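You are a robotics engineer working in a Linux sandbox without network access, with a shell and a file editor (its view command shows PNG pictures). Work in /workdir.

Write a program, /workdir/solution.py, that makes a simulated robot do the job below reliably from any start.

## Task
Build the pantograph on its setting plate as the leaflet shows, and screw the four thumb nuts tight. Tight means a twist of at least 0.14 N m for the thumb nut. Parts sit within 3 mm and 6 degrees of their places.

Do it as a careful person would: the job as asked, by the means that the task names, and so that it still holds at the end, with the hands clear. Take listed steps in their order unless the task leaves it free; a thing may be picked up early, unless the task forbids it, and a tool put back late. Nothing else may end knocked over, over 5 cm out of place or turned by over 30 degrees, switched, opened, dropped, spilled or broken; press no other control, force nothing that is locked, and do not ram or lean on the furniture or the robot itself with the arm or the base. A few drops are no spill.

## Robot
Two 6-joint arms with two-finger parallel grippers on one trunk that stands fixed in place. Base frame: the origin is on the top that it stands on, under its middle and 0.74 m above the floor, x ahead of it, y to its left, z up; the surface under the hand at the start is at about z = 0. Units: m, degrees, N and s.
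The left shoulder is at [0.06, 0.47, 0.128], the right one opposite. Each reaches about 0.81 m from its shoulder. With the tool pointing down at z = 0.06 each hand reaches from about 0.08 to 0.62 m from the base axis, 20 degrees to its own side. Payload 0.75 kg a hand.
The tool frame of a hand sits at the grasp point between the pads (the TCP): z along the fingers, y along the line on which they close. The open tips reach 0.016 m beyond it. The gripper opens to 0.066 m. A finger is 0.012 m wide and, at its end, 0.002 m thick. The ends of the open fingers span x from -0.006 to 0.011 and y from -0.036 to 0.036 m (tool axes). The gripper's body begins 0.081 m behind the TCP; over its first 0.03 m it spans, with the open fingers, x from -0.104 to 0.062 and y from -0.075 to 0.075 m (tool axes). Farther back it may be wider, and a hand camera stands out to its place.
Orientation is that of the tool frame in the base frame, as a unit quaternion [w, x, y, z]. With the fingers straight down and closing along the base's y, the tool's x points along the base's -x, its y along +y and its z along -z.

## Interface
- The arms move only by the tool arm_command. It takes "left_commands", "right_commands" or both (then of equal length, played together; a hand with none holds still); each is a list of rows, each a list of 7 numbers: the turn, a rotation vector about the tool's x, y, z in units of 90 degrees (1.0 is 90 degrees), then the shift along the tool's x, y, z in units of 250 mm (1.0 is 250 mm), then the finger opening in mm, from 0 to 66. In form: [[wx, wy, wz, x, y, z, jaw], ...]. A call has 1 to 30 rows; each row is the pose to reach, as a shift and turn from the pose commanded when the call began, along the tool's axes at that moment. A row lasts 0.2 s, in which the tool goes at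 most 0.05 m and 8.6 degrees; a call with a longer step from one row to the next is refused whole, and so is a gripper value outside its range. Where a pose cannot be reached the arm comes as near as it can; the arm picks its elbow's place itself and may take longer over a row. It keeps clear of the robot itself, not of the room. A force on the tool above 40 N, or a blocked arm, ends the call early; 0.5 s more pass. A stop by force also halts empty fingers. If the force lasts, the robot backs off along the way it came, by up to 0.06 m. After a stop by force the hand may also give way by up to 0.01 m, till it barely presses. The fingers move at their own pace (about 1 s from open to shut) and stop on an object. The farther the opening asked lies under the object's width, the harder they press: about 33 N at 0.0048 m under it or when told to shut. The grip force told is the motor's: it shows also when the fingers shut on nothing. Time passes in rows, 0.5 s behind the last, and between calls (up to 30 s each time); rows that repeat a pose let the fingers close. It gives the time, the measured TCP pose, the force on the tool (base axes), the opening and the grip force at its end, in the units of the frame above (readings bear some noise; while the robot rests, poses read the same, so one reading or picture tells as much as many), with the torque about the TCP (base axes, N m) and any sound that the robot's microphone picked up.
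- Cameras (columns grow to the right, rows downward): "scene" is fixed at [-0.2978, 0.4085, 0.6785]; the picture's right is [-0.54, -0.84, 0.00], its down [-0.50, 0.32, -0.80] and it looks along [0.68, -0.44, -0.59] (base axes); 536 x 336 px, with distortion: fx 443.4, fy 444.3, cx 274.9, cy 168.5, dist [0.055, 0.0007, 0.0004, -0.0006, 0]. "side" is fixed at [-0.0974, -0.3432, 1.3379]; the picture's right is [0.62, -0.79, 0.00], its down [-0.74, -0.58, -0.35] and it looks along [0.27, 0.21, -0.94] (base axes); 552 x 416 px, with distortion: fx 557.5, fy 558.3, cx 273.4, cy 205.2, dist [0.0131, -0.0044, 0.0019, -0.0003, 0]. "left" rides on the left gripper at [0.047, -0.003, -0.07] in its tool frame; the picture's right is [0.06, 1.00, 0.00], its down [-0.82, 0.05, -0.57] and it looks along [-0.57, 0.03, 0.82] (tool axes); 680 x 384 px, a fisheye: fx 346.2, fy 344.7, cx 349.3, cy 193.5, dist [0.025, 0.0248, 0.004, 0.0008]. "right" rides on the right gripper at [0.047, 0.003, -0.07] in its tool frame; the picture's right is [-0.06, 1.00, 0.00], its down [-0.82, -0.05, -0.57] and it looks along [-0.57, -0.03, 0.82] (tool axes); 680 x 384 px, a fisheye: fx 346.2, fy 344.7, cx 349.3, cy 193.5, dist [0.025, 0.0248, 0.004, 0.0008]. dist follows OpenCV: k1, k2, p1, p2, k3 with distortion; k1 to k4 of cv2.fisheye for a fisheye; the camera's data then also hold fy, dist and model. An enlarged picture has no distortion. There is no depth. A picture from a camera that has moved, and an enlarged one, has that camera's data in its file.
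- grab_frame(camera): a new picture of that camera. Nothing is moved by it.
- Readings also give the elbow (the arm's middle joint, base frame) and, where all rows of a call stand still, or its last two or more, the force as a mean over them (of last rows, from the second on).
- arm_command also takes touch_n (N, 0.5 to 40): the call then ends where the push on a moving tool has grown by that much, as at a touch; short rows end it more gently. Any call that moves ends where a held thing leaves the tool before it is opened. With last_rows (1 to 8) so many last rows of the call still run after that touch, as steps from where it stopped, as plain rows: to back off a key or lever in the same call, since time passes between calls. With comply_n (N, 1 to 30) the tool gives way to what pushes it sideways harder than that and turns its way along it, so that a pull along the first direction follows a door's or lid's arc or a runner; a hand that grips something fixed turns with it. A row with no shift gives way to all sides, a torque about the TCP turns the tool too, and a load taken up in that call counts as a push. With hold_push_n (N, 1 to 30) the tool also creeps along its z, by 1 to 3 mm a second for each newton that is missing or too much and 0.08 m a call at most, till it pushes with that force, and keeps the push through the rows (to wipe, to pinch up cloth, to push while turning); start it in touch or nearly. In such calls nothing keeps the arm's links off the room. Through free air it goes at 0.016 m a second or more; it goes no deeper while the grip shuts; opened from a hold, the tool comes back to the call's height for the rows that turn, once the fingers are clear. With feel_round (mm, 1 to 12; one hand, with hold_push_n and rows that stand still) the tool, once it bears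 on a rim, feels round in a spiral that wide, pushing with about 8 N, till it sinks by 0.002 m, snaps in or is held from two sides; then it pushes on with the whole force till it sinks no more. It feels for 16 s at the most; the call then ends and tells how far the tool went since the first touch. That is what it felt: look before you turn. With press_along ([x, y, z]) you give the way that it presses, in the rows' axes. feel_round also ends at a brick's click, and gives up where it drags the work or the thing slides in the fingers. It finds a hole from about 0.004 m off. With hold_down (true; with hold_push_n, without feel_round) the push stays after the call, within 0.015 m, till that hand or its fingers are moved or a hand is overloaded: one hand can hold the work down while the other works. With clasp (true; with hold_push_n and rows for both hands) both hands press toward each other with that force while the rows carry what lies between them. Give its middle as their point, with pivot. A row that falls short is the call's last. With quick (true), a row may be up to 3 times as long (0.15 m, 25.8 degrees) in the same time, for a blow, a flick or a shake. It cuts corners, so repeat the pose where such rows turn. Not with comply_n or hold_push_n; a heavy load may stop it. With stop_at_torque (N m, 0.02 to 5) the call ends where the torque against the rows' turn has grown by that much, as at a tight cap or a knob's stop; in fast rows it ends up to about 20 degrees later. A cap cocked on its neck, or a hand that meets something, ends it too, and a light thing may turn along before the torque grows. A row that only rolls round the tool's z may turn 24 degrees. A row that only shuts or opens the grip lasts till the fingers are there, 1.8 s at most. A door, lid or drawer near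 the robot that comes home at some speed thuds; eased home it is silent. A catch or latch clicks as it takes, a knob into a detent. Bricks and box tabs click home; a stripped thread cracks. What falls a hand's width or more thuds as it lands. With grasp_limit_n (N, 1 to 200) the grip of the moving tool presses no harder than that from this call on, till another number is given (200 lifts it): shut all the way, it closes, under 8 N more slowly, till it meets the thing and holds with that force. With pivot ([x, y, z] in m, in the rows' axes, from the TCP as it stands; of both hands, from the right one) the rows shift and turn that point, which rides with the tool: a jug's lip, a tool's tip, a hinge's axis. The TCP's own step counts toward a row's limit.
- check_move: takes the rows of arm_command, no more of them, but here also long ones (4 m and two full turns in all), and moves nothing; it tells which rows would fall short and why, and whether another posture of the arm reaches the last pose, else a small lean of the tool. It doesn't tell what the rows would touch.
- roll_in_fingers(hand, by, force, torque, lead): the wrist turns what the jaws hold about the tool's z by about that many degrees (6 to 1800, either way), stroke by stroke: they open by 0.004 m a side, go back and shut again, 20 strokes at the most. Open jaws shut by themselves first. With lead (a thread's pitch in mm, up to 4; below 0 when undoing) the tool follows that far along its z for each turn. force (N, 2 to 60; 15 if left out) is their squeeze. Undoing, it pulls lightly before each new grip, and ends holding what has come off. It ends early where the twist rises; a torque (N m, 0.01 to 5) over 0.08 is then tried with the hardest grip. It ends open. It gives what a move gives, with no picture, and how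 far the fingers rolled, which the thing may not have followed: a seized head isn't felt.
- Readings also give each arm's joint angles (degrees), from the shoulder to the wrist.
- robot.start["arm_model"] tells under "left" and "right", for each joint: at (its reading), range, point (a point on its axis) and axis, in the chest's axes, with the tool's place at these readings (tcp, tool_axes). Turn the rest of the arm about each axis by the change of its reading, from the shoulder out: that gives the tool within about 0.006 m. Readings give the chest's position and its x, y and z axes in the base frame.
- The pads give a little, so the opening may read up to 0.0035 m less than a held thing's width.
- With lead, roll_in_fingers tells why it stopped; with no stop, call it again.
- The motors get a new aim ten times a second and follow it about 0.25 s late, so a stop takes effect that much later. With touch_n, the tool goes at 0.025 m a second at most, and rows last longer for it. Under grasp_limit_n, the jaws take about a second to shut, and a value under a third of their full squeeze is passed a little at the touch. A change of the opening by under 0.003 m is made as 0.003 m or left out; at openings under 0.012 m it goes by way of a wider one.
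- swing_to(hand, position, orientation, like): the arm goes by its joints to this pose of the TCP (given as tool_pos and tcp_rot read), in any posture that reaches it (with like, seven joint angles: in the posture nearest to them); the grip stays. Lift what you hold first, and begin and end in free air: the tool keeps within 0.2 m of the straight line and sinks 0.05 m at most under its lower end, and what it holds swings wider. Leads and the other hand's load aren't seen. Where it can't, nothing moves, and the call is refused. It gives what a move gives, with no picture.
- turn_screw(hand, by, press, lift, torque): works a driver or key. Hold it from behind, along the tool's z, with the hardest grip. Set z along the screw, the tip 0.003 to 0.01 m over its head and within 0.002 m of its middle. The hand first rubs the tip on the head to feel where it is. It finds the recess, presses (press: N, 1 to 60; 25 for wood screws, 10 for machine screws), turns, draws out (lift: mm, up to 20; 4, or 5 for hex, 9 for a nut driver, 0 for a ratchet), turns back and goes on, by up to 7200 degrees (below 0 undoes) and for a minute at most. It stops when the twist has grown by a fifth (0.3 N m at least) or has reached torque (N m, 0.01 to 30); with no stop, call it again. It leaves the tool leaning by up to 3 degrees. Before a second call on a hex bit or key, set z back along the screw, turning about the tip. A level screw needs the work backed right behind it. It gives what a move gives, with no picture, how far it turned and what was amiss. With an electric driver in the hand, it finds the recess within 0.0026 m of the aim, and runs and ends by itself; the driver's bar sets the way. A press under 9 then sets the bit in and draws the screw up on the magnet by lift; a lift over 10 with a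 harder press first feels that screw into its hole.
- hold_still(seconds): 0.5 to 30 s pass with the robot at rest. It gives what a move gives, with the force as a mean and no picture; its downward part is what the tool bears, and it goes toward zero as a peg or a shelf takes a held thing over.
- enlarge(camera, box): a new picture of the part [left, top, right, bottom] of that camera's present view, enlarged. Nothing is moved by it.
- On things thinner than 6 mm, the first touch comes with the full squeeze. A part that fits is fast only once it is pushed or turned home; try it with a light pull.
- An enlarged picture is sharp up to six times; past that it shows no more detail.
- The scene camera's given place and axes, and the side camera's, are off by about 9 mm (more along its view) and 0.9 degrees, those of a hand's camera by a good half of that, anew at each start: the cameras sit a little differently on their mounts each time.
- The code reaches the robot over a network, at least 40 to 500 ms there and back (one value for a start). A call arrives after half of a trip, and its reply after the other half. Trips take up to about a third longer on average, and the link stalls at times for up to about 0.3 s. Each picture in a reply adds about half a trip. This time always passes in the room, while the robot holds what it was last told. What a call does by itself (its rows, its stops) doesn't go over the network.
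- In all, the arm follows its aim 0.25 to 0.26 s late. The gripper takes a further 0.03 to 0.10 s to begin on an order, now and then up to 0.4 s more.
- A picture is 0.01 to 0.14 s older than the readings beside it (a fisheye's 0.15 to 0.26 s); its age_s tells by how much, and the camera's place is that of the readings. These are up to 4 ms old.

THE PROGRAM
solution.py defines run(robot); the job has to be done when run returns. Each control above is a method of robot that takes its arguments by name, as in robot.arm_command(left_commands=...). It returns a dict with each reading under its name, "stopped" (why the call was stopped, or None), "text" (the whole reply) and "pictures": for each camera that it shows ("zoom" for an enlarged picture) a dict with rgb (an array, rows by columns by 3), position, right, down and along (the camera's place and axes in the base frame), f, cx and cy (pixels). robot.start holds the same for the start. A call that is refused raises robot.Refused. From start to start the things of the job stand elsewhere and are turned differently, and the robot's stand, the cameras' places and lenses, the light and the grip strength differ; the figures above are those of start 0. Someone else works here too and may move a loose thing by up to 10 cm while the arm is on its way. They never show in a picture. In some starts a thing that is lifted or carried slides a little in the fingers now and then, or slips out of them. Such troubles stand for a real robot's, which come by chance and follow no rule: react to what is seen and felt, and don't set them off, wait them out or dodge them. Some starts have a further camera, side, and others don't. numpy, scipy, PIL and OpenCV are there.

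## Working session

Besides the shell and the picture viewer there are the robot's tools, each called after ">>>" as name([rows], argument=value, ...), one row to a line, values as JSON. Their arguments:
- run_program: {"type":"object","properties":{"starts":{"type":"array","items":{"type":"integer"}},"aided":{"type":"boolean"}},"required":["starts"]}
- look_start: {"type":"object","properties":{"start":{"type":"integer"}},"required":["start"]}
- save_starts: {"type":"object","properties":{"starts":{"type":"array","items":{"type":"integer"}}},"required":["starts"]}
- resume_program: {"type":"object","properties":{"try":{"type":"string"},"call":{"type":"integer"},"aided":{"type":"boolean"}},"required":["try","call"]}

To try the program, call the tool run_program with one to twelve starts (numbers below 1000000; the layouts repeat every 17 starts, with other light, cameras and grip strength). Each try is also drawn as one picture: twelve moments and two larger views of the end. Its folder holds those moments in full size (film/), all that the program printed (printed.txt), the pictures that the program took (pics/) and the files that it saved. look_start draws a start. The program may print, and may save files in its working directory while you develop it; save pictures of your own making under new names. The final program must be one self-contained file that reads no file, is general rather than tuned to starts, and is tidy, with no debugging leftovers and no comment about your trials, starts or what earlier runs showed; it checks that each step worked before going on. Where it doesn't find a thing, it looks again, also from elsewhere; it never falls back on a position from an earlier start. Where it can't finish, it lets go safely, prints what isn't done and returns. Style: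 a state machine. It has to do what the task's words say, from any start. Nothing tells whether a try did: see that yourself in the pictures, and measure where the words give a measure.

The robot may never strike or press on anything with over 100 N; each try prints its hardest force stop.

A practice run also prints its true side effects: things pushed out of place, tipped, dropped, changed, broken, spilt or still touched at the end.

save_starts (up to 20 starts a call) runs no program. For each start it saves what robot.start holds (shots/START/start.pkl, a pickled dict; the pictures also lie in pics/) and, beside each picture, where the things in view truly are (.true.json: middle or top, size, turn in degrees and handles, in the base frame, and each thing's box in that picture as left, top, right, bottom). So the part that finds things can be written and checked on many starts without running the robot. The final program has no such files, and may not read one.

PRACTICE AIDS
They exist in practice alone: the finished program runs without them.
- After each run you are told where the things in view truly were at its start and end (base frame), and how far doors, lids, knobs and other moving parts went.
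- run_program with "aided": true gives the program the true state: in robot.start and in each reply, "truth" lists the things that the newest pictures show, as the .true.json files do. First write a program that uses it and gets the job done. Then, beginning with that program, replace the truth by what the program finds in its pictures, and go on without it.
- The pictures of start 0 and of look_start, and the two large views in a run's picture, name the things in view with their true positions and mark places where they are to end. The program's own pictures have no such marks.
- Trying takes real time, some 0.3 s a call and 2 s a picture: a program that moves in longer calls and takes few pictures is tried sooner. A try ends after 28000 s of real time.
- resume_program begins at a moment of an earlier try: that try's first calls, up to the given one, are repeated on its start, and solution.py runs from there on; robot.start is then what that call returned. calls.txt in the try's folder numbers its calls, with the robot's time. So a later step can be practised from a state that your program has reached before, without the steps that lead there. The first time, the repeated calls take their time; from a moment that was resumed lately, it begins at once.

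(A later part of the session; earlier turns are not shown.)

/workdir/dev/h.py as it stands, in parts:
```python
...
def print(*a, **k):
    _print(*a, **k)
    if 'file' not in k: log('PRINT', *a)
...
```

>>> run_program(starts=[40800,42692,44585,46476,48364,50248])

```text
start 40800: the program ran to its end; ended at 1395 s after 982 calls; force stops 0; side effects: none; picture: runs/061_start40800/film.png
truly, at the start (base frame, m): long bar middle [0.328, 0.284, 0.035], turned 7.0 degrees; short bar middle [0.339, 0.19, 0.035], turned 7.0 degrees; pencil bar middle [0.321, 0.235, 0.043], turned 7.0 degrees; short bar middle [0.322, 0.332, 0.035], turned 7.0 degrees; joint post middle [0.221, -0.201, 0.024], turned -130.0 degrees; joint post middle [0.497, -0.295, 0.028], turned 8.0 degrees; joint post middle [0.353, -0.448, 0.028], turned 46.0 degrees; joint post middle [0.298, -0.264, 0.028], turned -164.0 degrees; thumb nut middle [0.306, -0.433, 0.015], turned -64.0 degrees; thumb nut middle [0.264, -0.321, 0.015], turned -24.0 degrees; thumb nut middle [0.455, -0.33, 0.015], turned 84.0 degrees; thumb nut middle [0.554, -0.3, 0.011], turned 155.0 degrees; setting plate middle [0.366, -0.044, 0.026], turned -83.0 degrees; pantograph board middle [0.366, -0.044, 0.016], turned -83.0 degrees; pantograph leaflet middle [0.631, -0.028, 0.133], turned -83.0 degrees
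truly, at the end (base frame, m): long bar middle [0.357, 0.03, 0.035], turned -35.0 degrees; short bar middle [0.329, -0.087, 0.034], turned -35.0 degrees; pencil bar middle [0.375, -0.12, 0.05], turned -131.0 degrees; short bar middle [0.32, -0.012, 0.041], turned 49.0 degrees; joint post middle [0.283, -0.054, 0.034], turned -175.0 degrees; joint post middle [0.449, -0.034, 0.034], turned 5.0 degrees; joint post middle [0.357, 0.03, 0.034], turned 95.0 degrees; joint post middle [0.375, -0.119, 0.034], turned -175.0 degrees; thumb nut middle [0.283, -0.054, 0.051], turned 4.0 degrees; thumb nut middle [0.375, -0.119, 0.051], turned 0.0 degrees; thumb nut middle [0.449, -0.034, 0.051], turned 120.0 degrees; thumb nut middle [0.357, 0.03, 0.051], turned -110.0 degrees
The pantograph is built and its nuts are tight.

start 42692: the program ran to its end; ended at 1801 s after 1106 calls; force stops 0; side effects: none; picture: runs/061_start42692/film.png
truly, at the start (base frame, m): long bar middle [0.322, 0.366, 0.035], turned 1.0 degrees; short bar middle [0.324, 0.271, 0.035], turned 1.0 degrees; pencil bar middle [0.311, 0.318, 0.043], turned 1.0 degrees; short bar middle [0.322, 0.414, 0.035], turned 1.0 degrees; joint post middle [0.248, -0.178, 0.028], turned -77.0 degrees; joint post middle [0.398, -0.335, 0.028], turned -31.0 degrees; joint post middle [0.449, -0.222, 0.028], turned 44.0 degrees; joint post middle [0.323, -0.401, 0.011], turned 108.0 degrees; thumb nut middle [0.137, -0.314, 0.006], turned -23.0 degrees; thumb nut middle [0.089, -0.244, 0.006], turned 56.0 degrees; thumb nut middle [0.403, -0.218, 0.015], turned -63.0 degrees; thumb nut middle [0.452, -0.318, 0.015], turned -94.0 degrees; setting plate middle [0.327, 0.036, 0.026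], turned -89.0 degrees; pantograph board middle [0.327, 0.036, 0.016], turned -89.0 degrees; pantograph leaflet middle [0.605, 0.04, 0.133], turned -89.0 degrees
truly, at the end (base frame, m): long bar middle [0.327, 0.111, 0.035], turned -41.0 degrees; short bar middle [0.287, -0.002, 0.034], turned -41.0 degrees; pencil bar middle [0.329, -0.039, 0.05], turned -137.0 degrees; short bar middle [0.286, 0.073, 0.041], turned -138.0 degrees; joint post middle [0.327, 0.112, 0.034], turned -1.0 degrees; joint post middle [0.245, 0.036, 0.034], turned 0.0 degrees; joint post middle [0.411, 0.038, 0.034], turned 89.0 degrees; joint post middle [0.329, -0.038, 0.034], turned 89.0 degrees; thumb nut middle [0.327, 0.112, 0.051], turned 70.0 degrees; thumb nut middle [0.329, -0.038, 0.051], turned 38.0 degrees; thumb nut middle [0.245, 0.036, 0.051], turned -32.0 degrees; thumb nut middle [0.411, 0.038, 0.051], turned -46.0 degrees
verify: the short bar A-D does not sit in its place
verify: the nut D does not sit in its place
The pantograph is built and its nuts are tight.

start 44585: the program ran to its end; ended at 1546 s after 1003 calls; force stops 0; side effects: none; picture: runs/061_start44585/film.png
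truly, at the start (base frame, m): long bar middle [0.336, 0.287, 0.035], turned 0.0 degrees; short bar middle [0.336, 0.192, 0.035], turned 0.0 degrees; pencil bar middle [0.324, 0.239, 0.043], turned 0.0 degrees; short bar middle [0.335, 0.335, 0.035], turned 0.0 degrees; joint post middle [0.505, -0.404, 0.024], turned -120.0 degrees; joint post middle [0.278, -0.258, 0.028], turned -133.0 degrees; joint post middle [0.255, -0.451, 0.028], turned -75.0 degrees; joint post middle [0.422, -0.489, 0.011], turned -179.0 degrees; thumb nut middle [0.195, -0.416, 0.015], turned -139.0 degrees; thumb nut middle [0.293, -0.407, 0.015], turned 151.0 degrees; thumb nut middle [0.206, -0.262, 0.015], turned -57.0 degrees; thumb nut middle [0.476, -0.458, 0.01], turned -123.0 degrees; setting plate middle [0.338, -0.043, 0.026], turned -90.0 degrees; pantograph board middle [0.338, -0.043, 0.016], turned -90.0 degrees; pantograph leaflet middle [0.61, -0.023, 0.133], turned -87.0 degrees
truly, at the end (base frame, m): long bar middle [0.338, 0.032, 0.035], turned -42.0 degrees; short bar middle [0.297, -0.082, 0.034], turned -42.0 degrees; pencil bar middle [0.339, -0.119, 0.05], turned -138.0 degrees; short bar middle [0.296, -0.006, 0.041], turned 43.0 degrees; joint post middle [0.339, -0.118, 0.034], turned -92.0 degrees; joint post middle [0.422, -0.042, 0.034], turned -92.0 degrees; joint post middle [0.338, 0.032, 0.034], turned -2.0 degrees; joint post middle [0.255, -0.043, 0.034], turned -92.0 degrees; thumb nut middle [0.338, 0.032, 0.051], turned 35.0 degrees; thumb nut middle [0.422, -0.042, 0.051], turned -173.0 degrees; thumb nut middle [0.339, -0.118, 0.051], turned -54.0 degrees; thumb nut middle [0.255, -0.043, 0.051], turned 27.0 degrees
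The pantograph is built and its nuts are tight.

start 46476: the program ran to its end; ended at 1492 s after 1026 calls; force stops 0; side effects: none; picture: runs/061_start46476/film.png
truly, at the start (base frame, m): long bar middle [0.247, 0.251, 0.035], turned 7.0 degrees; short bar middle [0.258, 0.157, 0.035], turned 7.0 degrees; pencil bar middle [0.24, 0.202, 0.043], turned 7.0 degrees; short bar middle [0.241, 0.299, 0.035], turned 7.0 degrees; joint post middle [0.503, -0.386, 0.011], turned 13.0 degrees; joint post middle [0.329, -0.446, 0.028], turned -160.0 degrees; joint post middle [0.325, -0.337, 0.028], turned -157.0 degrees; joint post middle [0.456, -0.461, 0.028], turned -37.0 degrees; thumb nut middle [0.2, -0.376, 0.015], turned 94.0 degrees; thumb nut middle [0.157, -0.352, 0.008], turned -167.0 degrees; thumb nut middle [0.441, -0.328, 0.015], turned 106.0 degrees; thumb nut middle [0.307, -0.4, 0.015], turned 111.0 degrees; pantograph leaflet middle [0.552, -0.015, 0.133], turned -83.0 degrees; setting plate middle [0.285, -0.076, 0.026], turned -83.0 degrees; pantograph board middle [0.285, -0.076, 0.016], turned -83.0 degrees
truly, at the end (base frame, m): long bar middle [0.277, -0.002, 0.035], turned -35.0 degrees; short bar middle [0.248, -0.119, 0.034], turned -35.0 degrees; pencil bar middle [0.294, -0.152, 0.05], turned -131.0 degrees; short bar middle [0.239, -0.044, 0.041], turned -131.0 degrees; joint post middle [0.294, -0.151, 0.034], turned -175.0 degrees; joint post middle [0.276, -0.002, 0.034], turned -85.0 degrees; joint post middle [0.368, -0.067, 0.034], turned -175.0 degrees; joint post middle [0.203, -0.086, 0.034], turned 5.0 degrees; thumb nut middle [0.368, -0.067, 0.051], turned 126.0 degrees; thumb nut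 middle [0.203, -0.086, 0.051], turned 150.0 degrees; thumb nut middle [0.276, -0.002, 0.051], turned 147.0 degrees; thumb nut middle [0.294, -0.151, 0.051], turned 157.0 degrees
carry: the right arm stopped: stopped in row 6 (right hand): the held thing left the tool; the commanded pose is now the measured one
The pantograph is built and its nuts are tight.

start 48364: the program ran to its end; ended at 2276 s after 1326 calls; force stops 0; side effects: none; picture: runs/061_start48364/film.png
truly, at the start (base frame, m): long bar middle [0.304, 0.334, 0.035], turned 6.0 degrees; short bar middle [0.314, 0.239, 0.035], turned 6.0 degrees; pencil bar middle [0.297, 0.285, 0.043], turned 6.0 degrees; short bar middle [0.298, 0.382, 0.035], turned 6.0 degrees; joint post middle [0.238, -0.23, 0.028], turned -58.0 degrees; joint post middle [0.475, -0.229, 0.028], turned -130.0 degrees; joint post middle [0.53, -0.376, 0.028], turned 163.0 degrees; joint post middle [0.493, -0.28, 0.028], turned -85.0 degrees; thumb nut middle [0.242, -0.314, 0.015], turned -7.0 degrees; thumb nut middle [0.061, -0.332, 0.006], turned 12.0 degrees; thumb nut middle [0.396, -0.29, 0.015], turned 89.0 degrees; thumb nut middle [0.44, -0.367, 0.015], turned 145.0 degrees; setting plate middle [0.341, 0.006, 0.026], turned -84.0 degrees; pantograph board middle [0.341, 0.006, 0.016], turned -84.0 degrees; pantograph leaflet middle [0.608, 0.029, 0.133], turned -82.0 degrees
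truly, at the end (base frame, m): long bar middle [0.332, 0.081, 0.035], turned -36.0 degrees; short bar middle [0.304, -0.036, 0.034], turned -36.0 degrees; pencil bar middle [0.348, -0.069, 0.05], turned -132.0 degrees; short bar middle [0.295, 0.038, 0.041], turned -131.0 degrees; joint post middle [0.332, 0.081, 0.034], turned 6.0 degrees; joint post middle [0.423, 0.015, 0.034], turned -86.0 degrees; joint post middle [0.258, -0.003, 0.034], turned -176.0 degrees; joint post middle [0.349, -0.069, 0.034], turned -85.0 degrees; thumb nut middle [0.423, 0.015, 0.051], turned 30.0 degrees; thumb nut middle [0.258, -0.003, 0.051], turned -70.0 degrees; thumb nut middle [0.349, -0.069, 0.051], turned 126.0 degrees; thumb nut middle [0.729, -0.149, 0.011], turned -134.0 degrees
carry: the right arm stopped: stopped in row 6 (right hand): the held thing left the tool; the commanded pose is now the measured one
search: no nut to be seen
search: no nut to be seen
search: no nut to be seen
search: no nut to be seen
search: no nut to be seen
search: no nut to be seen
Not done: nut A

start 50248: the program ran to its end; ended at 1819 s after 1069 calls; force stops 0; side effects: none; picture: runs/061_start50248/film.png
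truly, at the start (base frame, m): long bar middle [0.365, 0.305, 0.035], turned -3.0 degrees; short bar middle [0.361, 0.21, 0.035], turned -3.0 degrees; pencil bar middle [0.313, 0.26, 0.043], turned -7.0 degrees; short bar middle [0.368, 0.353, 0.035], turned -3.0 degrees; joint post middle [0.176, -0.193, 0.024], turned 39.0 degrees; joint post middle [0.514, -0.367, 0.011], turned -67.0 degrees; joint post middle [0.384, -0.237, 0.028], turned -73.0 degrees; joint post middle [0.458, -0.419, 0.028], turned 70.0 degrees; thumb nut middle [0.257, -0.274, 0.015], turned -169.0 degrees; thumb nut middle [0.186, -0.283, 0.015], turned 115.0 degrees; thumb nut middle [0.314, -0.258, 0.015], turned -57.0 degrees; thumb nut middle [0.366, -0.447, 0.011], turned -7.0 degrees; setting plate middle [0.348, -0.024, 0.026], turned -93.0 degrees; pantograph board middle [0.348, -0.024, 0.016], turned -93.0 degrees; pantograph leaflet middle [0.622, -0.075, 0.133], turned -91.0 degrees
truly, at the end (base frame, m): long bar middle [0.353, 0.05, 0.035], turned -45.0 degrees; short bar middle [0.305, -0.06, 0.034], turned -45.0 degrees; pencil bar middle [0.344, -0.1, 0.05], turned -141.0 degrees; short bar middle [0.309, 0.016, 0.041], turned -142.0 degrees; joint post middle [0.352, 0.051, 0.034], turned 85.0 degrees; joint post middle [0.344, -0.099, 0.034], turned 85.0 degrees; joint post middle [0.431, -0.029, 0.034], turned -5.0 degrees; joint post middle [0.265, -0.02, 0.034], turned 85.0 degrees; thumb nut middle [0.344, -0.099, 0.051], turned -158.0 degrees; thumb nut middle [0.265, -0.02, 0.051], turned 126.0 degrees; thumb nut middle [0.431, -0.029, 0.051], turned -50.0 degrees; thumb nut middle [0.352, 0.051, 0.051], turned 112.0 degrees
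verify: the short bar A-D does not sit in its place
The pantograph is built and its nuts are tight.
```

```bash
cd /workdir && cmp solution.py old/final_v2.py
cat > dev/seq.py <<'E'
import glob,os,sys
d='runs/%s/'%sys.argv[1]
pics=sorted([(int(os.path.basename(p).split('_')[0]),os.path.basename(p)[:-4]) for p in glob.glob(d+'pics/*.png')])
pics=[p for p in pics if p[0]>0]
calls=[l.split() for l in open(d+'calls.txt')]
pc=[c for c in calls if c[3] in('grab_frame','enlarge')]
m={c[0]:p[1] for c,p in zip(pc,pics)}
for c in calls[int(sys.argv[2]):int(sys.argv[3])]:
    print({'swing_to':'s','arm_command':'A','hold_still':'h'}.get(c[3]) or ' #%s=%s '%(c[0],(m.get(c[0]) or '?').replace('_zoom','z').replace('_right','r').replace('_left','l')),end='')
print()
E
python3 dev/seq.py 061_start48364 480 1326; cat src/s60_space.py
```

```text
AA #483=533z  #484=534r sssssss #492=542z AAA #496=546r AA #499=550r A #501=552z ssssssssssAsAsAs #518=569z AsAsAs #525=577z AsAsAssssss #537=589z AsAsAsssss #548=601z AsAsAs #555=608z AsAsAs #562=616z AsAsAs #569=623z AsssssssssshhhhsAAA #589=643r AA #592=646r AA #595=650r A #597=652r A #599=654r A #601=656r A #603=658r AA #606=661r AA #609=664r AA #612=667r A #614=669r A #616=671r AA #619=675r AA #622=678r AAA #626=682l A #628=684l A #630=686l AA #633=689l AA #636=692l A #638=694l AA #641=697l AA #644=701l AA #647=704l AAA #651=708r  #652=709z AA #655=712z A #657=714z ssssssssAAAA #670=727z  #671=728r ssssssss #680=738z AAA #684=742r A #686=744r AAAA #691=749z sssssssssssAsAsAsssssss #715=773z AsAsAssssss #727=786z AsAsAsssssss #740=799z AsAsAsssssss #753=813z AsAsAsssssss #766=826z AsAsAssssss #778=838z AsAsAsssssss #791=852z AssssssssssshhhhsAAA #812=873l AA #815=876l AAA #819=880r  #820=881z AA #823=884z AAA #827=888z sssssssAAAA #839=901z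  #840=902r ssssssssss #851=913z AAA #855=917r AA #858=920r AA #861=923z ssssssssssAsAsAs #878=941z AsAsAsssssss #891=954z AsAsAs #898=961z AsAsAsssssss #911=974z AsAsAssssss #923=987z AsAsAs #930=994z AsAsAsssssss #943=1007z AssssssssshhhhsAAA #962=1026r AA #965=1029r A #967=1031r A #969=1034r A #971=1036r A #973=1038r AA #976=1041r A #978=1043r AA #981=1046r AA #984=1049r A #986=1051r AA #989=1054r AA #992=1057r AAA #996=1061r A #998=1063r A #1000=1065r AAA #1004=1069l A #1006=1071l A #1008=1073l AA #1011=1077l AAAA #1016=1082l AAA #1020=1086l AA #1023=1089l A #1025=1091l AA #1028=1094l AAAAAA #1035=1101r A #1037=1103r A #1039=1105r A #1041=1107r A #1043=1109r A #1045=1111r A #1047=1113r A #1049=1116r A #1051=1118r AAA #1055=1122r A #1057=1124r AA #1060=1127r AAA #1064=1131r AAA #1068=1135r AAA #1072=1139l AA #1075=1142l AA #1078=1145l A #1080=1147l AAA #1084=1151l AA #1087=1154l A #1089=1157l AA #1092=1160l AA #1095=1163l AA #1098=1166l AAA #1102=1170r A #1104=1172r A #1106=1174r A #1108=1176r A #1110=1178r A #1112=1180r A #1114=1182r A #1116=1184r AA #1119=1187r A #1121=1189r AA #1124=1192r AAA #1128=1196l AA #1131=1199l A #1133=1201l A #1135=1203l AA #1138=1207l A #1140=1209l A #1142=1211l A #1144=1213l A #1146=1215l AA #1149=1218l AAAA #1154=1223r A #1156=1225r A #1158=1227r A #1160=1229r A #1162=1231r A #1164=1233r A #1166=1235r A #1168=1237r A #1170=1239r AA #1173=1242r AA #1176=1245r AA #1179=1248r A #1181=1250r AAA #1185=1254l A #1187=1256l A #1189=1259l AA #1192=1262l A #1194=1264l A #1196=1266l AA #1199=1269l A #1201=1271l A #1203=1273l AA #1206=1276l AAAA #1211=1281r A #1213=1283r A #1215=1285r A #1217=1287r A #1219=1289r A #1221=1291r A #1223=1293r AA #1226=1296r AA #1229=1299r AA #1232=1302r AA #1235=1305r A #1237=1307r AAA #1241=1311r AAA #1245=1316l A #1247=1318l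 A #1249=1320l AA #1252=1323l AA #1255=1326l A #1257=1328l A #1259=1330l AA #1262=1333l AA #1265=1336l A #1267=1338l AA #1270=1341l AAAAAA #1277=1348r A #1279=1350r A #1281=1352r A #1283=1354r A #1285=1356r A #1287=1358r A #1289=1360r A #1291=1362r AA #1294=1365r A #1296=1367r AA #1299=1371r AAA #1303=1375l AA #1306=1378l A #1308=1380l A #1310=1382l A #1312=1384l AA #1315=1387l A #1317=1389l A #1319=1391l AAA #1323=1395l AAA
# ---------------------------------------------------------------- free space

def robot_shape():
    """The robot's pole and the feet of its arms, in the base frame."""
    shape = Shape(1.0)
    for height, radius in ((90, 55), (800, 28)):
        shape.cylinder(0, 0, 0, height, radius, None)
    for y in (-470, 470):
        for height, radius in ((25, 112), (120, 95), (170, 65)):
            shape.cylinder(60, y, 0, height, radius, None)
    return shape


def leaflet_slab():
    """The leaning leaflet with its foot, in a frame that leans with it."""
    shape = Shape(1.0)
    shape.box((-12, -220, -30), (80, 220, 300), None)
    return shape


def gaps(points, obstacles, enough=0.06, floor=TABLE):
    """How far each point is from the table, the wall and the (shape, pose) obstacles."""
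    flat = points.reshape(-1, 3)
    gap = np.minimum((flat[:, 1:] - [WALL, floor]).min(-1), enough)
    for shape, T in obstacles:
        local = apply(inverse(T), flat)
        near = ((local > shape.low - enough) & (local < shape.high + enough)).all(-1)
        if near.any():
            gap[near] = np.minimum(gap[near], shape.gap(local[near]))
    return gap.reshape(points.shape[:-1])


def ways_to(arm, T):
    """Joint paths to a tool pose: the direct one, then ever higher ones, some with the arm drawn in."""
    end = arm.joints_for(T)
    ways = [[end]]
    for level in (0.075, 0.105, 0.15):
        up, over = (arm.joints_for(raised(P, max(level - P[2, 3], 0))) for P in (arm.tool, T))
        ways += [[up, end], [over, end], [up, over, end]]
        ways += [[up, (up + over) / 2 + draw * np.array([0, -1, 1.2, 0, -0.2, 0]), over, end]
                 for draw in (4, 10, 22, -10, -22)]
    return [np.vstack([np.vstack([arm.joint_path(a, b), b]) for a, b in zip([arm.q, *way], way)])[:-1]
            for way in ways]


def travel(arm, T, obstacles, load=np.zeros((0, 3))):
    """Take the tool to T on the first way that clears everything, by a wide margin if there is one."""
    hand = hand_points(max(arm.width, arm.jaw))
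    points = np.vstack([hand, load])
    wide = np.r_[np.clip(0.02 - 0.15 * hand[:, 2], 0.018, 0.03), np.full(len(load), 0.016)]
    ends = np.array([arm.tool, arm.calibration.tool(arm.joints_for(T))])
    for margin in (wide, 0.4 * wide):
        spare = (gaps(apply(ends, points), obstacles) - margin).min(-1)
        for path in ways_to(arm, T):
            tools = arm.calibration.tool(path)
            away = length(tools[:, None, :3, 3] - ends[:, :3, 3])
            needed = np.minimum((spare + 0.3 * away).min(-1) - 0.006, 0)
            clear = (gaps(apply(tools, points), obstacles) - margin).min(-1) > needed
            if clear.all() and arm.link_gap(path[1:]).min(initial=1) > 0.006:
                return arm.follow(path)
    raise NoWay(f"no free way for the {arm.name} arm")


def viewpoints(arm, points, far, obstacles):
    """Tool poses from which the hand camera sees points ahead of the fingers, with their costs."""
    yaw, pitch = (a.ravel() for a in np.meshgrid(np.arange(-180, 180, 20), (-30, -15, 0, 15, 30)))
    T = hand_down(np.zeros(3), yaw, pitch)
    mount = arm.calibration.mount()
    T[:, :3, 3] = points.mean(0) - apply(T, mount[:3, 3] + far * np.array([-0.29, 0, 0.957]))
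    cost = arm.strain(T) + (pitch / 40) ** 2 + length(arm.calibration.joints(T) - arm.q) / 200
    free = np.isfinite(cost) & (gaps(apply(T, hand_points(arm.WIDEST)), obstacles).min(-1) > 0.02)
    T, cost = T[free], cost[free]
    seen = arm.sees(T, points)
    for shape, place in obstacles[1:]:
        back = inverse(place)
        for row, eye in zip(seen, apply(back @ T, mount[:3, 3])):
            row &= ~shape.covers(apply(back, points), eye, 0)
    return T, cost + 4 * (1 - seen.mean(-1))
```

View /workdir/runs/061_start48364/film.png

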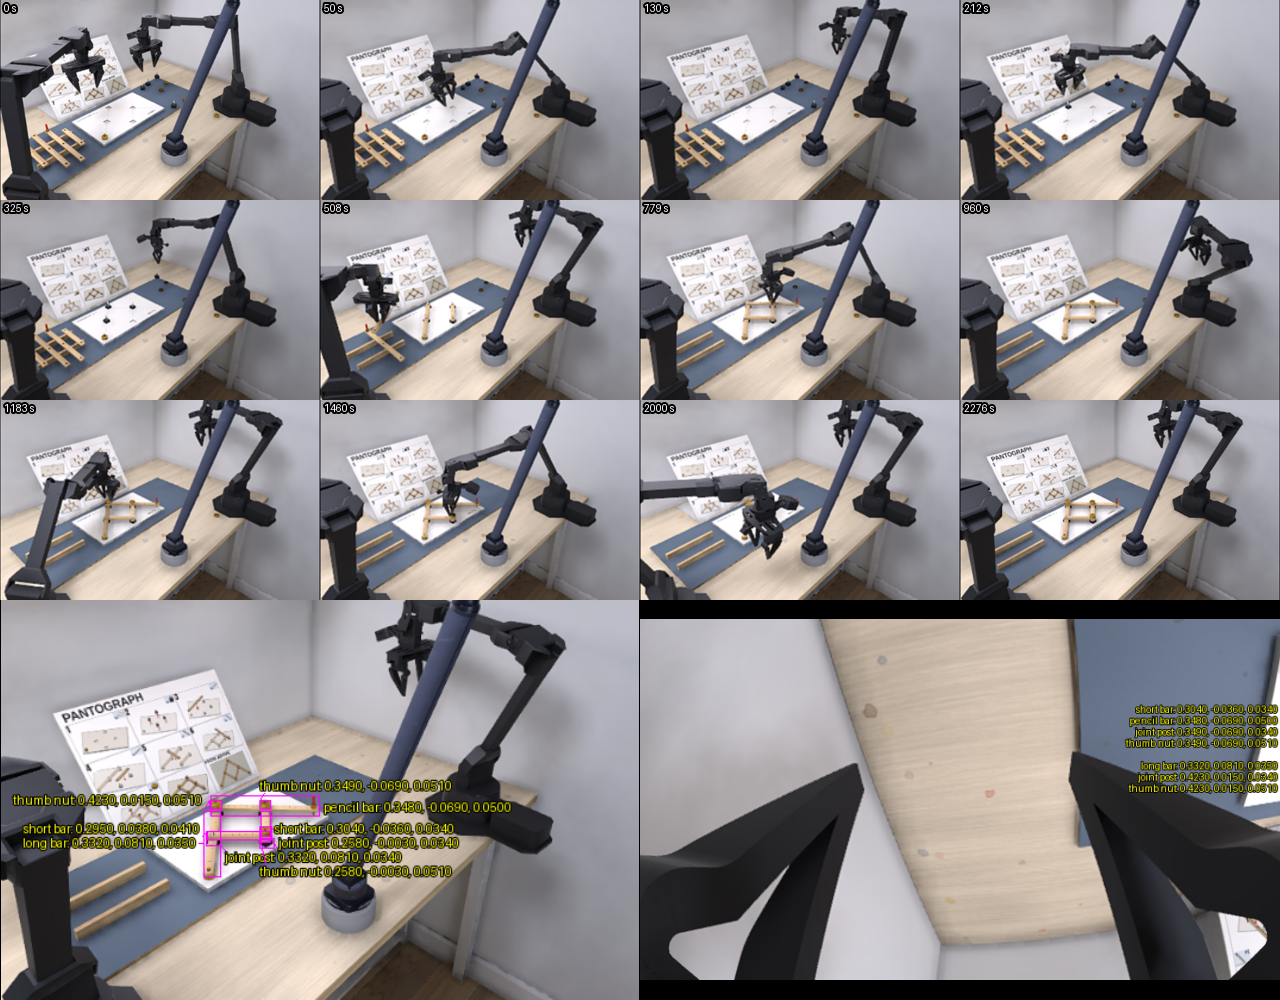

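```bash
cd /workdir && python3 dev/seq.py 061_start48364 50 485; cat src/s65_scene.py | sed -n 1,175p
```

```text
A #52=069l AA #55=073r A #57=075r A #59=078r A #61=080r A #63=083r A #65=085r A #67=088r  #68=089z AA #71=092z AA #74=096z ssssssAAA #84=107z  #85=108r sssss #91=115z A #93=117z  #94=118r ssssssssss #105=130z A #107=132z  #108=133r sssssss #116=142z A #118=144z  #119=145r sssssss #127=154z AAA #131=158r AA #134=162r A #136=164r  #137=165z AA #140=169z A #142=171z ssssssAAAA #153=183z  #154=184r ssssssss #163=194z A #165=196z  #166=197r sssssssss #176=207z AAA #180=212r AA #183=215r A #185=218r  #186=219z AA #189=222z A #191=224z sssssssAAA #202=236z  #203=237r sssssss #211=246z AAA #215=250r AA #218=253r A #220=255r  #221=256z AA #224=260z A #226=262z ssssssAAAA #237=274z  #238=275r sssssss #246=283z AAA #250=288r AA #253=291r AAAA #258=296l AAA #262=301l AA #265=304l ssssssAAA #275=315l  #276=316l ssssssssssss #289=329l AAAA #294=334l AA #297=338l A #299=340l A #301=342l A #303=344l ssssssAAA #313=355l  #314=356l ssssssssssss #327=369l AAA #331=373l A #333=376l A #335=378l A #337=380l AA #340=383l ssssssAAAAA #352=396l  #353=397l sssssssssss #365=409l AAA #369=413l AA #372=417l A #374=419l AA #377=422l AAAA #382=428l ssssssAAAA #393=439l ssssssAAA #403=450l AA #406=453l AAAAA #412=459r ssssssAAAA #423=471r  #424=472r ssssssssss #435=483r AAA #439=487r A #441=489r A #443=492r  #444=493z AA #447=496z A #449=498z ssssssssAAAAAA #464=513r A #466=515r  #467=516z AA #470=520z AA #473=523z ssssssAAA #483=533z  #484=534r s
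# ---------------------------------------------------------------- what lies where

LIKENESS = 2.5  # the least score of recognise() that counts as seeing a part


def lies_near(point, places, reach):
    return any(length((place - point)[:2]) < reach for place in places)


class Part:
    """A part at its last known pose."""

    def __init__(self, kind, T):
        self.kind, self.T = kind, T
        self.job = None  # the name of its place, once it sits there
        self.failures = 0
        self.bad_holds = []  # tool poses from which it could not be taken
        self.bad_places = []  # places to which it could not be brought

    @property
    def middle(self):
        return apply(self.T, self.kind.middle)

    @property
    def points(self):
        return apply(self.T, self.kind.points)


class Scene:
    """All that the pictures have shown so far."""

    def __init__(self):
        self.fixtures = [(SETTING, np.eye(4))]
        self.parts, self.phantoms = [], []
        self.plate, self.plate_lost = np.eye(4), False

    def move_plate(self, T):
        for part in self.parts:
            if part.job:
                part.T = T @ inverse(self.plate) @ part.T
        self.plate, self.plate_lost = T, False

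    def loose(self, kind):
        return [part for part in self.parts if part.kind is kind and not part.job]

    def obstacles(self, but=None):
        return self.fixtures + [(part.kind.shape, part.T) for part in self.parts if part is not but]

    def occluders(self, but=None):
        """(shape, pose, margin) of what may hide some edges of a part."""
        near = [part for part in self.parts if part is not but
                and (not but or length(part.middle - but.middle) < 0.07 + part.kind.radius + but.kind.radius)]
        return [(SETTING, np.eye(4), -0.5 * MM)] + [(part.kind.shape, part.T, 0.3 * MM) for part in near]

    def in_view(self, view, points):
        """Which points a picture shows from well above, with nothing known before them."""
        eye = view.pose[:3, 3]
        seen = view.shows(view.project(points), 15) & (angle_between(eye - points, UP) < 46)
        for shape, T in self.fixtures[1:]:
            seen &= ~shape.covers(apply(inverse(T), points), apply(inverse(T), eye), 0)
        return seen

    def take_in(self, view):
        """Add the posts and nuts that a wide picture shows, and forget those that are gone."""
        known = [(FITTINGS, np.eye(4))] + self.fixtures[1:]
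        known += [(part.kind.shape, part.T) for part in self.parts if part.job or part.kind.is_bar]
        posts_set = sum(part.kind is POST and bool(part.job) for part in self.parts) == len(POCKETS)
        for kind in (NUT,) if posts_set else (NUT, POST):
            places = notice(view, kind, known)
            for part in self.loose(kind):
                if (not lies_near(part.middle, places, 0.014) and self.in_view(view, part.points).all()
                        and recognise(view, kind, part.middle, 1)[0][0] < LIKENESS):
                    self.parts.remove(part)
            for place in places:
                if lies_near(place, [part.middle for part in self.loose(kind)] + self.phantoms, 0.014):
                    continue
                score, T = recognise(view, kind, place, 1)[0]
                found = Part(kind, T)
                taken = [part.middle for part in self.parts if part.kind in (kind, NUT)]
                if score > LIKENESS and not lies_near(found.middle, taken, 0.014):
                    self.parts.append(found)

    def take_in_bars(self, views):
        """Add the loose bars that wide pictures show, in place of those known there before."""
        seated = [part for part in self.parts if part.job and part.kind.is_bar]
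        for kind, T in find_bars(views, [(part.kind.shape, part.T, 0.3 * MM) for part in seated]):
            same = [part for part in self.parts if part.kind.is_bar and overlap(kind, T, part.kind, part.T)]
            if not any(part.job for part in same):
                self.parts = [part for part in self.parts if part not in same] + [Part(kind, T)]
```

```bash
cd /workdir && python3 - <<'E'
import cv2,numpy as np
d='runs/061_start48364/pics/'
names=['489_right','492_right','513_right','515_right','650_right','708_right']
ims=[]
for n in names:
    im=cv2.resize(cv2.imread(d+n+'.png'),(510,288)); cv2.putText(im,n,(5,18),0,.6,(0,255,255),2); ims.append(im)
cv2.imwrite('slip.png',np.vstack([np.hstack(ims[:3]),np.hstack(ims[3:])]))
E
cat > solution.py <<'E'
def run(robot):
    s = robot.start
    print(s["time_s"], s["right_tool_pos"], s["right_tcp_rot"], s["right_grip_width"], s["right_grip_force"], s["stopped"])
    for _ in range(6):
        r = robot.grab_frame(camera="scene")
        print(r.get("time_s"), [(t["centre"], t["tilt"]) for t in r["truth"] if t["name"] == "thumb nut"])
E
```

```text
(no output)
```

View /workdir/slip.png

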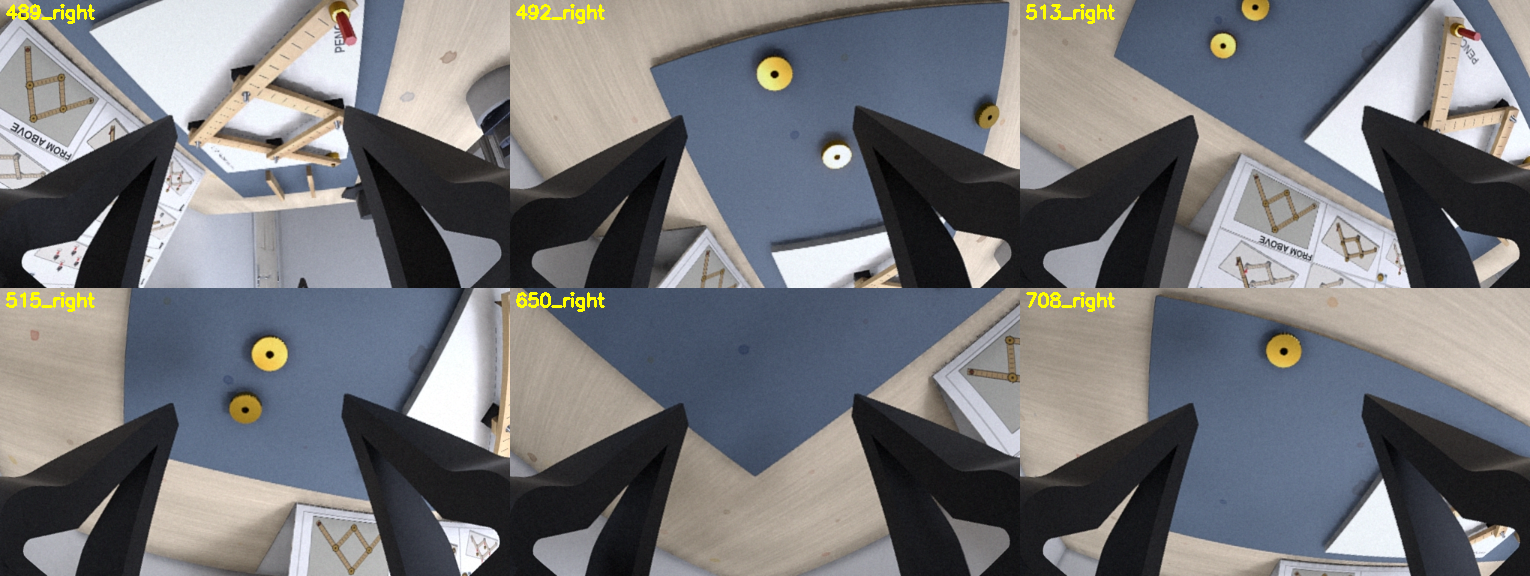

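>>> resume_program(try="061_start48364", call=460, aided=true)

```text
start 48364: the program ran to its end; ended at 687 s after 6 calls; force stops 0; side effects: none; picture: runs/062_start48364/film.png
truly, at the start (base frame, m): long bar middle [0.304, 0.334, 0.035], turned 6.0 degrees; short bar middle [0.314, 0.239, 0.035], turned 6.0 degrees; pencil bar middle [0.297, 0.285, 0.043], turned 6.0 degrees; short bar middle [0.298, 0.382, 0.035], turned 6.0 degrees; joint post middle [0.238, -0.23, 0.028], turned -58.0 degrees; joint post middle [0.475, -0.229, 0.028], turned -130.0 degrees; joint post middle [0.53, -0.376, 0.028], turned 163.0 degrees; joint post middle [0.493, -0.28, 0.028], turned -85.0 degrees; thumb nut middle [0.242, -0.314, 0.015], turned -7.0 degrees; thumb nut middle [0.061, -0.332, 0.006], turned 12.0 degrees; thumb nut middle [0.396, -0.29, 0.015], turned 89.0 degrees; thumb nut middle [0.44, -0.367, 0.015], turned 145.0 degrees; setting plate middle [0.341, 0.006, 0.026], turned -84.0 degrees; pantograph board middle [0.341, 0.006, 0.016], turned -84.0 degrees; pantograph leaflet middle [0.608, 0.029, 0.133], turned -82.0 degrees
truly, at the end (base frame, m): long bar middle [0.333, 0.08, 0.035], turned -36.0 degrees; short bar middle [0.303, -0.035, 0.035], turned -36.0 degrees; pencil bar middle [0.348, -0.069, 0.05], turned -132.0 degrees; short bar middle [0.294, 0.039, 0.042], turned -132.0 degrees; joint post middle [0.332, 0.081, 0.034], turned 6.0 degrees; joint post middle [0.423, 0.015, 0.034], turned -84.0 degrees; joint post middle [0.257, -0.003, 0.034], turned -174.0 degrees; joint post middle [0.348, -0.068, 0.034], turned -84.0 degrees; thumb nut middle [0.243, -0.314, 0.015], turned -7.0 degrees; thumb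 nut middle [0.061, -0.332, 0.006], turned 12.0 degrees; thumb nut middle [0.396, -0.29, 0.015], turned 89.0 degrees; thumb nut middle [0.444, -0.289, 0.015], turned 157.0 degrees; setting plate middle [0.341, 0.006, 0.026], turned -84.0 degrees; pantograph board middle [0.341, 0.006, 0.016], turned -84.0 degrees; pantograph leaflet middle [0.608, 0.029, 0.133], turned -82.0 degrees
685.5 [0.4329, -0.2305, 0.0766] [0.002, -0.275, 0.961, 0.023] 0.0 22.4 stopped in row 6 (right hand): the held thing left the tool; the commanded pose is now the measured one
None [([0.243, -0.314, 0.015], 0), ([0.061, -0.332, 0.006], 0), ([0.396, -0.29, 0.015], 0), ([0.444, -0.289, 0.015], 0)]
None [([0.243, -0.314, 0.015], 0), ([0.061, -0.332, 0.006], 0), ([0.396, -0.29, 0.015], 0), ([0.444, -0.289, 0.015], 0)]
None [([0.243, -0.314, 0.015], 0), ([0.061, -0.332, 0.006], 0), ([0.396, -0.29, 0.015], 0), ([0.444, -0.289, 0.015], 0)]
None [([0.243, -0.314, 0.015], 0), ([0.061, -0.332, 0.006], 0), ([0.396, -0.29, 0.015], 0), ([0.444, -0.289, 0.015], 0)]
None [([0.243, -0.314, 0.015], 0), ([0.061, -0.332, 0.006], 0), ([0.396, -0.29, 0.015], 0), ([0.444, -0.289, 0.015], 0)]
None [([0.243, -0.314, 0.015], 0), ([0.061, -0.332, 0.006], 0), ([0.396, -0.29, 0.015], 0), ([0.444, -0.289, 0.015], 0)]
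```

```bash
cd /workdir; cat > solution.py <<'E'
def run(robot):
    s = robot.start
    print(s.get("time_s"), s.get("right_tool_pos"), s.get("right_tcp_rot"))
    for _ in range(10):
        r = robot.grab_frame(camera="scene")
        print([(t["centre"], t["tilt"]) for t in r["truth"] if t["name"] == "thumb nut" and t["centre"][0] > 0.36])
        robot.hold_still(seconds=0.5)
E
sed -n 588,597p runs/061_start48364/calls.txt
```

```text
588 903.5 s arm_command
589 903.7 s grab_frame
590 908.0 s arm_command
591 910.3 s arm_command
592 910.5 s grab_frame
593 915.3 s arm_command
594 916.2 s arm_command
595 916.4 s grab_frame
596 918.6 s arm_command
597 918.9 s grab_frame
```

>>> resume_program(try="061_start48364", call=483, aided=true)

```text
start 48364: the program ran to its end; ended at 734 s after 20 calls; force stops 0; side effects: panto nut2 is still touched; picture: runs/063_start48364/film.png
truly, at the start (base frame, m): long bar middle [0.304, 0.334, 0.035], turned 6.0 degrees; short bar middle [0.314, 0.239, 0.035], turned 6.0 degrees; pencil bar middle [0.297, 0.285, 0.043], turned 6.0 degrees; short bar middle [0.298, 0.382, 0.035], turned 6.0 degrees; joint post middle [0.238, -0.23, 0.028], turned -58.0 degrees; joint post middle [0.475, -0.229, 0.028], turned -130.0 degrees; joint post middle [0.53, -0.376, 0.028], turned 163.0 degrees; joint post middle [0.493, -0.28, 0.028], turned -85.0 degrees; thumb nut middle [0.242, -0.314, 0.015], turned -7.0 degrees; thumb nut middle [0.061, -0.332, 0.006], turned 12.0 degrees; thumb nut middle [0.396, -0.29, 0.015], turned 89.0 degrees; thumb nut middle [0.44, -0.367, 0.015], turned 145.0 degrees; setting plate middle [0.341, 0.006, 0.026], turned -84.0 degrees; pantograph board middle [0.341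, 0.006, 0.016], turned -84.0 degrees; pantograph leaflet middle [0.608, 0.029, 0.133], turned -82.0 degrees
truly, at the end (base frame, m): long bar middle [0.333, 0.08, 0.035], turned -36.0 degrees; short bar middle [0.303, -0.035, 0.035], turned -36.0 degrees; pencil bar middle [0.348, -0.069, 0.05], turned -132.0 degrees; short bar middle [0.294, 0.039, 0.042], turned -132.0 degrees; joint post middle [0.332, 0.081, 0.034], turned 6.0 degrees; joint post middle [0.423, 0.015, 0.034], turned -84.0 degrees; joint post middle [0.257, -0.003, 0.034], turned -174.0 degrees; joint post middle [0.348, -0.068, 0.034], turned -84.0 degrees; thumb nut middle [0.243, -0.314, 0.015], turned -7.0 degrees; thumb nut middle [0.061, -0.332, 0.006], turned 12.0 degrees; thumb nut middle [0.348, -0.067, 0.083], turned 120.0 degrees; thumb nut middle [0.444, -0.289, 0.015], turned 157.0 degrees; setting plate middle [0.341, 0.006, 0.026], turned -84.0 degrees; pantograph board middle [0.341, 0.006, 0.016], turned -84.0 degrees; pantograph leaflet middle [0.608, 0.029, 0.133], turned -82.0 degrees
718.6 [0.3455, -0.0658, 0.0968] [-0.003, -0.432, 0.901, 0.024]
[([0.444, -0.289, 0.015], 0)]
[([0.444, -0.289, 0.015], 0)]
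[([0.444, -0.289, 0.015], 0)]
[([0.444, -0.289, 0.015], 0)]
[([0.444, -0.289, 0.015], 0)]
[([0.444, -0.289, 0.015], 0)]
[([0.444, -0.289, 0.015], 0)]
[([0.444, -0.289, 0.015], 0)]
[([0.444, -0.289, 0.015], 0)]
[([0.444, -0.289, 0.015], 0)]
```

```bash
cd /workdir && ls runs/061_start48364/film; python3 - <<'E'
import cv2,numpy as np,glob
d='runs/061_start48364/pics/'
def L(p,n,s):
    im=cv2.resize(cv2.imread(p),s); cv2.putText(im,n,(5,18),0,.6,(0,255,255),2); return im
r1=[L(d+n+'.png',n,(300,300)) for n in ['516_zoom','520_zoom','523_zoom','533_zoom']]
r2=[L(glob.glob('runs/061_start48364/film/%s*'%n)[0],'',(600,376)) for n in ['06','07']]
cv2.imwrite('slip2.png',np.vstack([np.hstack(r1),np.hstack(r2)]))
E
```

```text
00_0s.png
01_50s.png
02_130s.png
03_212s.png
04_325s.png
05_508s.png
06_779s.png
07_960s.png
08_1183s.png
09_1460s.png
10_2000s.png
11_2276s.png
```

View /workdir/slip2.png

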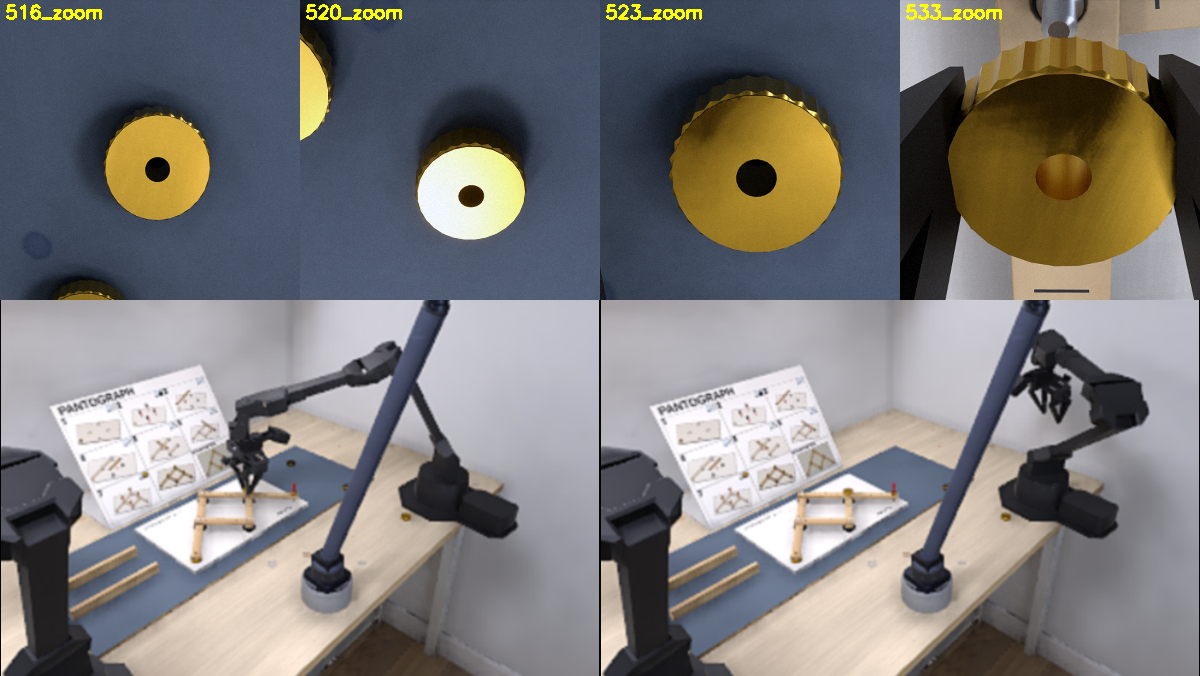

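>>> resume_program(try="061_start48364", call=593, aided=true)

```text
start 48364: the program ran to its end; ended at 931 s after 20 calls; force stops 0; side effects: none; picture: runs/064_start48364/film.png
truly, at the start (base frame, m): long bar middle [0.304, 0.334, 0.035], turned 6.0 degrees; short bar middle [0.314, 0.239, 0.035], turned 6.0 degrees; pencil bar middle [0.297, 0.285, 0.043], turned 6.0 degrees; short bar middle [0.298, 0.382, 0.035], turned 6.0 degrees; joint post middle [0.238, -0.23, 0.028], turned -58.0 degrees; joint post middle [0.475, -0.229, 0.028], turned -130.0 degrees; joint post middle [0.53, -0.376, 0.028], turned 163.0 degrees; joint post middle [0.493, -0.28, 0.028], turned -85.0 degrees; thumb nut middle [0.242, -0.314, 0.015], turned -7.0 degrees; thumb nut middle [0.061, -0.332, 0.006], turned 12.0 degrees; thumb nut middle [0.396, -0.29, 0.015], turned 89.0 degrees; thumb nut middle [0.44, -0.367, 0.015], turned 145.0 degrees; setting plate middle [0.341, 0.006, 0.026], turned -84.0 degrees; pantograph board middle [0.341, 0.006, 0.016], turned -84.0 degrees; pantograph leaflet middle [0.608, 0.029, 0.133], turned -82.0 degrees
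truly, at the end (base frame, m): long bar middle [0.333, 0.08, 0.035], turned -36.0 degrees; short bar middle [0.304, -0.036, 0.035], turned -36.0 degrees; pencil bar middle [0.349, -0.069, 0.05], turned -131.0 degrees; short bar middle [0.295, 0.038, 0.042], turned -132.0 degrees; joint post middle [0.332, 0.081, 0.034], turned 6.0 degrees; joint post middle [0.423, 0.015, 0.034], turned -84.0 degrees; joint post middle [0.258, -0.003, 0.034], turned -174.0 degrees; joint post middle [0.349, -0.068, 0.034], turned -86.0 degrees; thumb nut middle [0.243, -0.314, 0.015], turned -7.0 degrees; thumb nut middle [0.061, -0.332, 0.006], turned 12.0 degrees; thumb nut middle [0.349, -0.068, 0.051], turned 126.0 degrees; thumb nut middle [0.729, -0.149, 0.011], turned -134.0 degrees; setting plate middle [0.341, 0.006, 0.026], turned -84.0 degrees; pantograph board middle [0.341, 0.006, 0.016], turned -84.0 degrees; pantograph leaflet middle [0.608, 0.029, 0.133], turned -82.0 degrees
915.3 [0.4382, -0.2912, 0.1273] [-0.009, 0.294, 0.955, 0.023]
[([0.729, -0.149, 0.011], 64)]
[([0.729, -0.149, 0.011], 64)]
[([0.729, -0.149, 0.011], 64)]
[([0.729, -0.149, 0.011], 64)]
[([0.729, -0.149, 0.011], 64)]
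[([0.729, -0.149, 0.011], 64)]
[([0.729, -0.149, 0.011], 64)]
[([0.729, -0.149, 0.011], 64)]
[([0.729, -0.149, 0.011], 64)]
[([0.729, -0.149, 0.011], 64)]
```

>>> resume_program(try="061_start48364", call=592, aided=true)

```text
start 48364: the program ran to its end; ended at 926 s after 20 calls; force stops 0; side effects: none; picture: runs/065_start48364/film.png
truly, at the start (base frame, m): long bar middle [0.304, 0.334, 0.035], turned 6.0 degrees; short bar middle [0.314, 0.239, 0.035], turned 6.0 degrees; pencil bar middle [0.297, 0.285, 0.043], turned 6.0 degrees; short bar middle [0.298, 0.382, 0.035], turned 6.0 degrees; joint post middle [0.238, -0.23, 0.028], turned -58.0 degrees; joint post middle [0.475, -0.229, 0.028], turned -130.0 degrees; joint post middle [0.53, -0.376, 0.028], turned 163.0 degrees; joint post middle [0.493, -0.28, 0.028], turned -85.0 degrees; thumb nut middle [0.242, -0.314, 0.015], turned -7.0 degrees; thumb nut middle [0.061, -0.332, 0.006], turned 12.0 degrees; thumb nut middle [0.396, -0.29, 0.015], turned 89.0 degrees; thumb nut middle [0.44, -0.367, 0.015], turned 145.0 degrees; setting plate middle [0.341, 0.006, 0.026], turned -84.0 degrees; pantograph board middle [0.341, 0.006, 0.016], turned -84.0 degrees; pantograph leaflet middle [0.608, 0.029, 0.133], turned -82.0 degrees
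truly, at the end (base frame, m): long bar middle [0.333, 0.08, 0.035], turned -36.0 degrees; short bar middle [0.304, -0.036, 0.035], turned -36.0 degrees; pencil bar middle [0.349, -0.069, 0.05], turned -131.0 degrees; short bar middle [0.295, 0.038, 0.042], turned -132.0 degrees; joint post middle [0.332, 0.081, 0.034], turned 6.0 degrees; joint post middle [0.423, 0.015, 0.034], turned -84.0 degrees; joint post middle [0.258, -0.003, 0.034], turned -174.0 degrees; joint post middle [0.349, -0.068, 0.034], turned -86.0 degrees; thumb nut middle [0.243, -0.314, 0.015], turned -7.0 degrees; thumb nut middle [0.061, -0.332, 0.006], turned 12.0 degrees; thumb nut middle [0.349, -0.068, 0.051], turned 126.0 degrees; thumb nut middle [0.729, -0.149, 0.011], turned -134.0 degrees; setting plate middle [0.341, 0.006, 0.026], turned -84.0 degrees; pantograph board middle [0.341, 0.006, 0.016], turned -84.0 degrees; pantograph leaflet middle [0.608, 0.029, 0.133], turned -82.0 degrees
910.5 [0.3395, -0.0782, 0.1239] [0.116, -0.221, 0.967, 0.048]
[([0.729, -0.149, 0.011], 64)]
[([0.729, -0.149, 0.011], 64)]
[([0.729, -0.149, 0.011], 64)]
[([0.729, -0.149, 0.011], 64)]
[([0.729, -0.149, 0.011], 64)]
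[([0.729, -0.149, 0.011], 64)]
[([0.729, -0.149, 0.011], 64)]
[([0.729, -0.149, 0.011], 64)]
[([0.729, -0.149, 0.011], 64)]
[([0.729, -0.149, 0.011], 64)]
```

```bash
cd /workdir && cp old/final_v2.py solution.py
```

```text
(no output)
```

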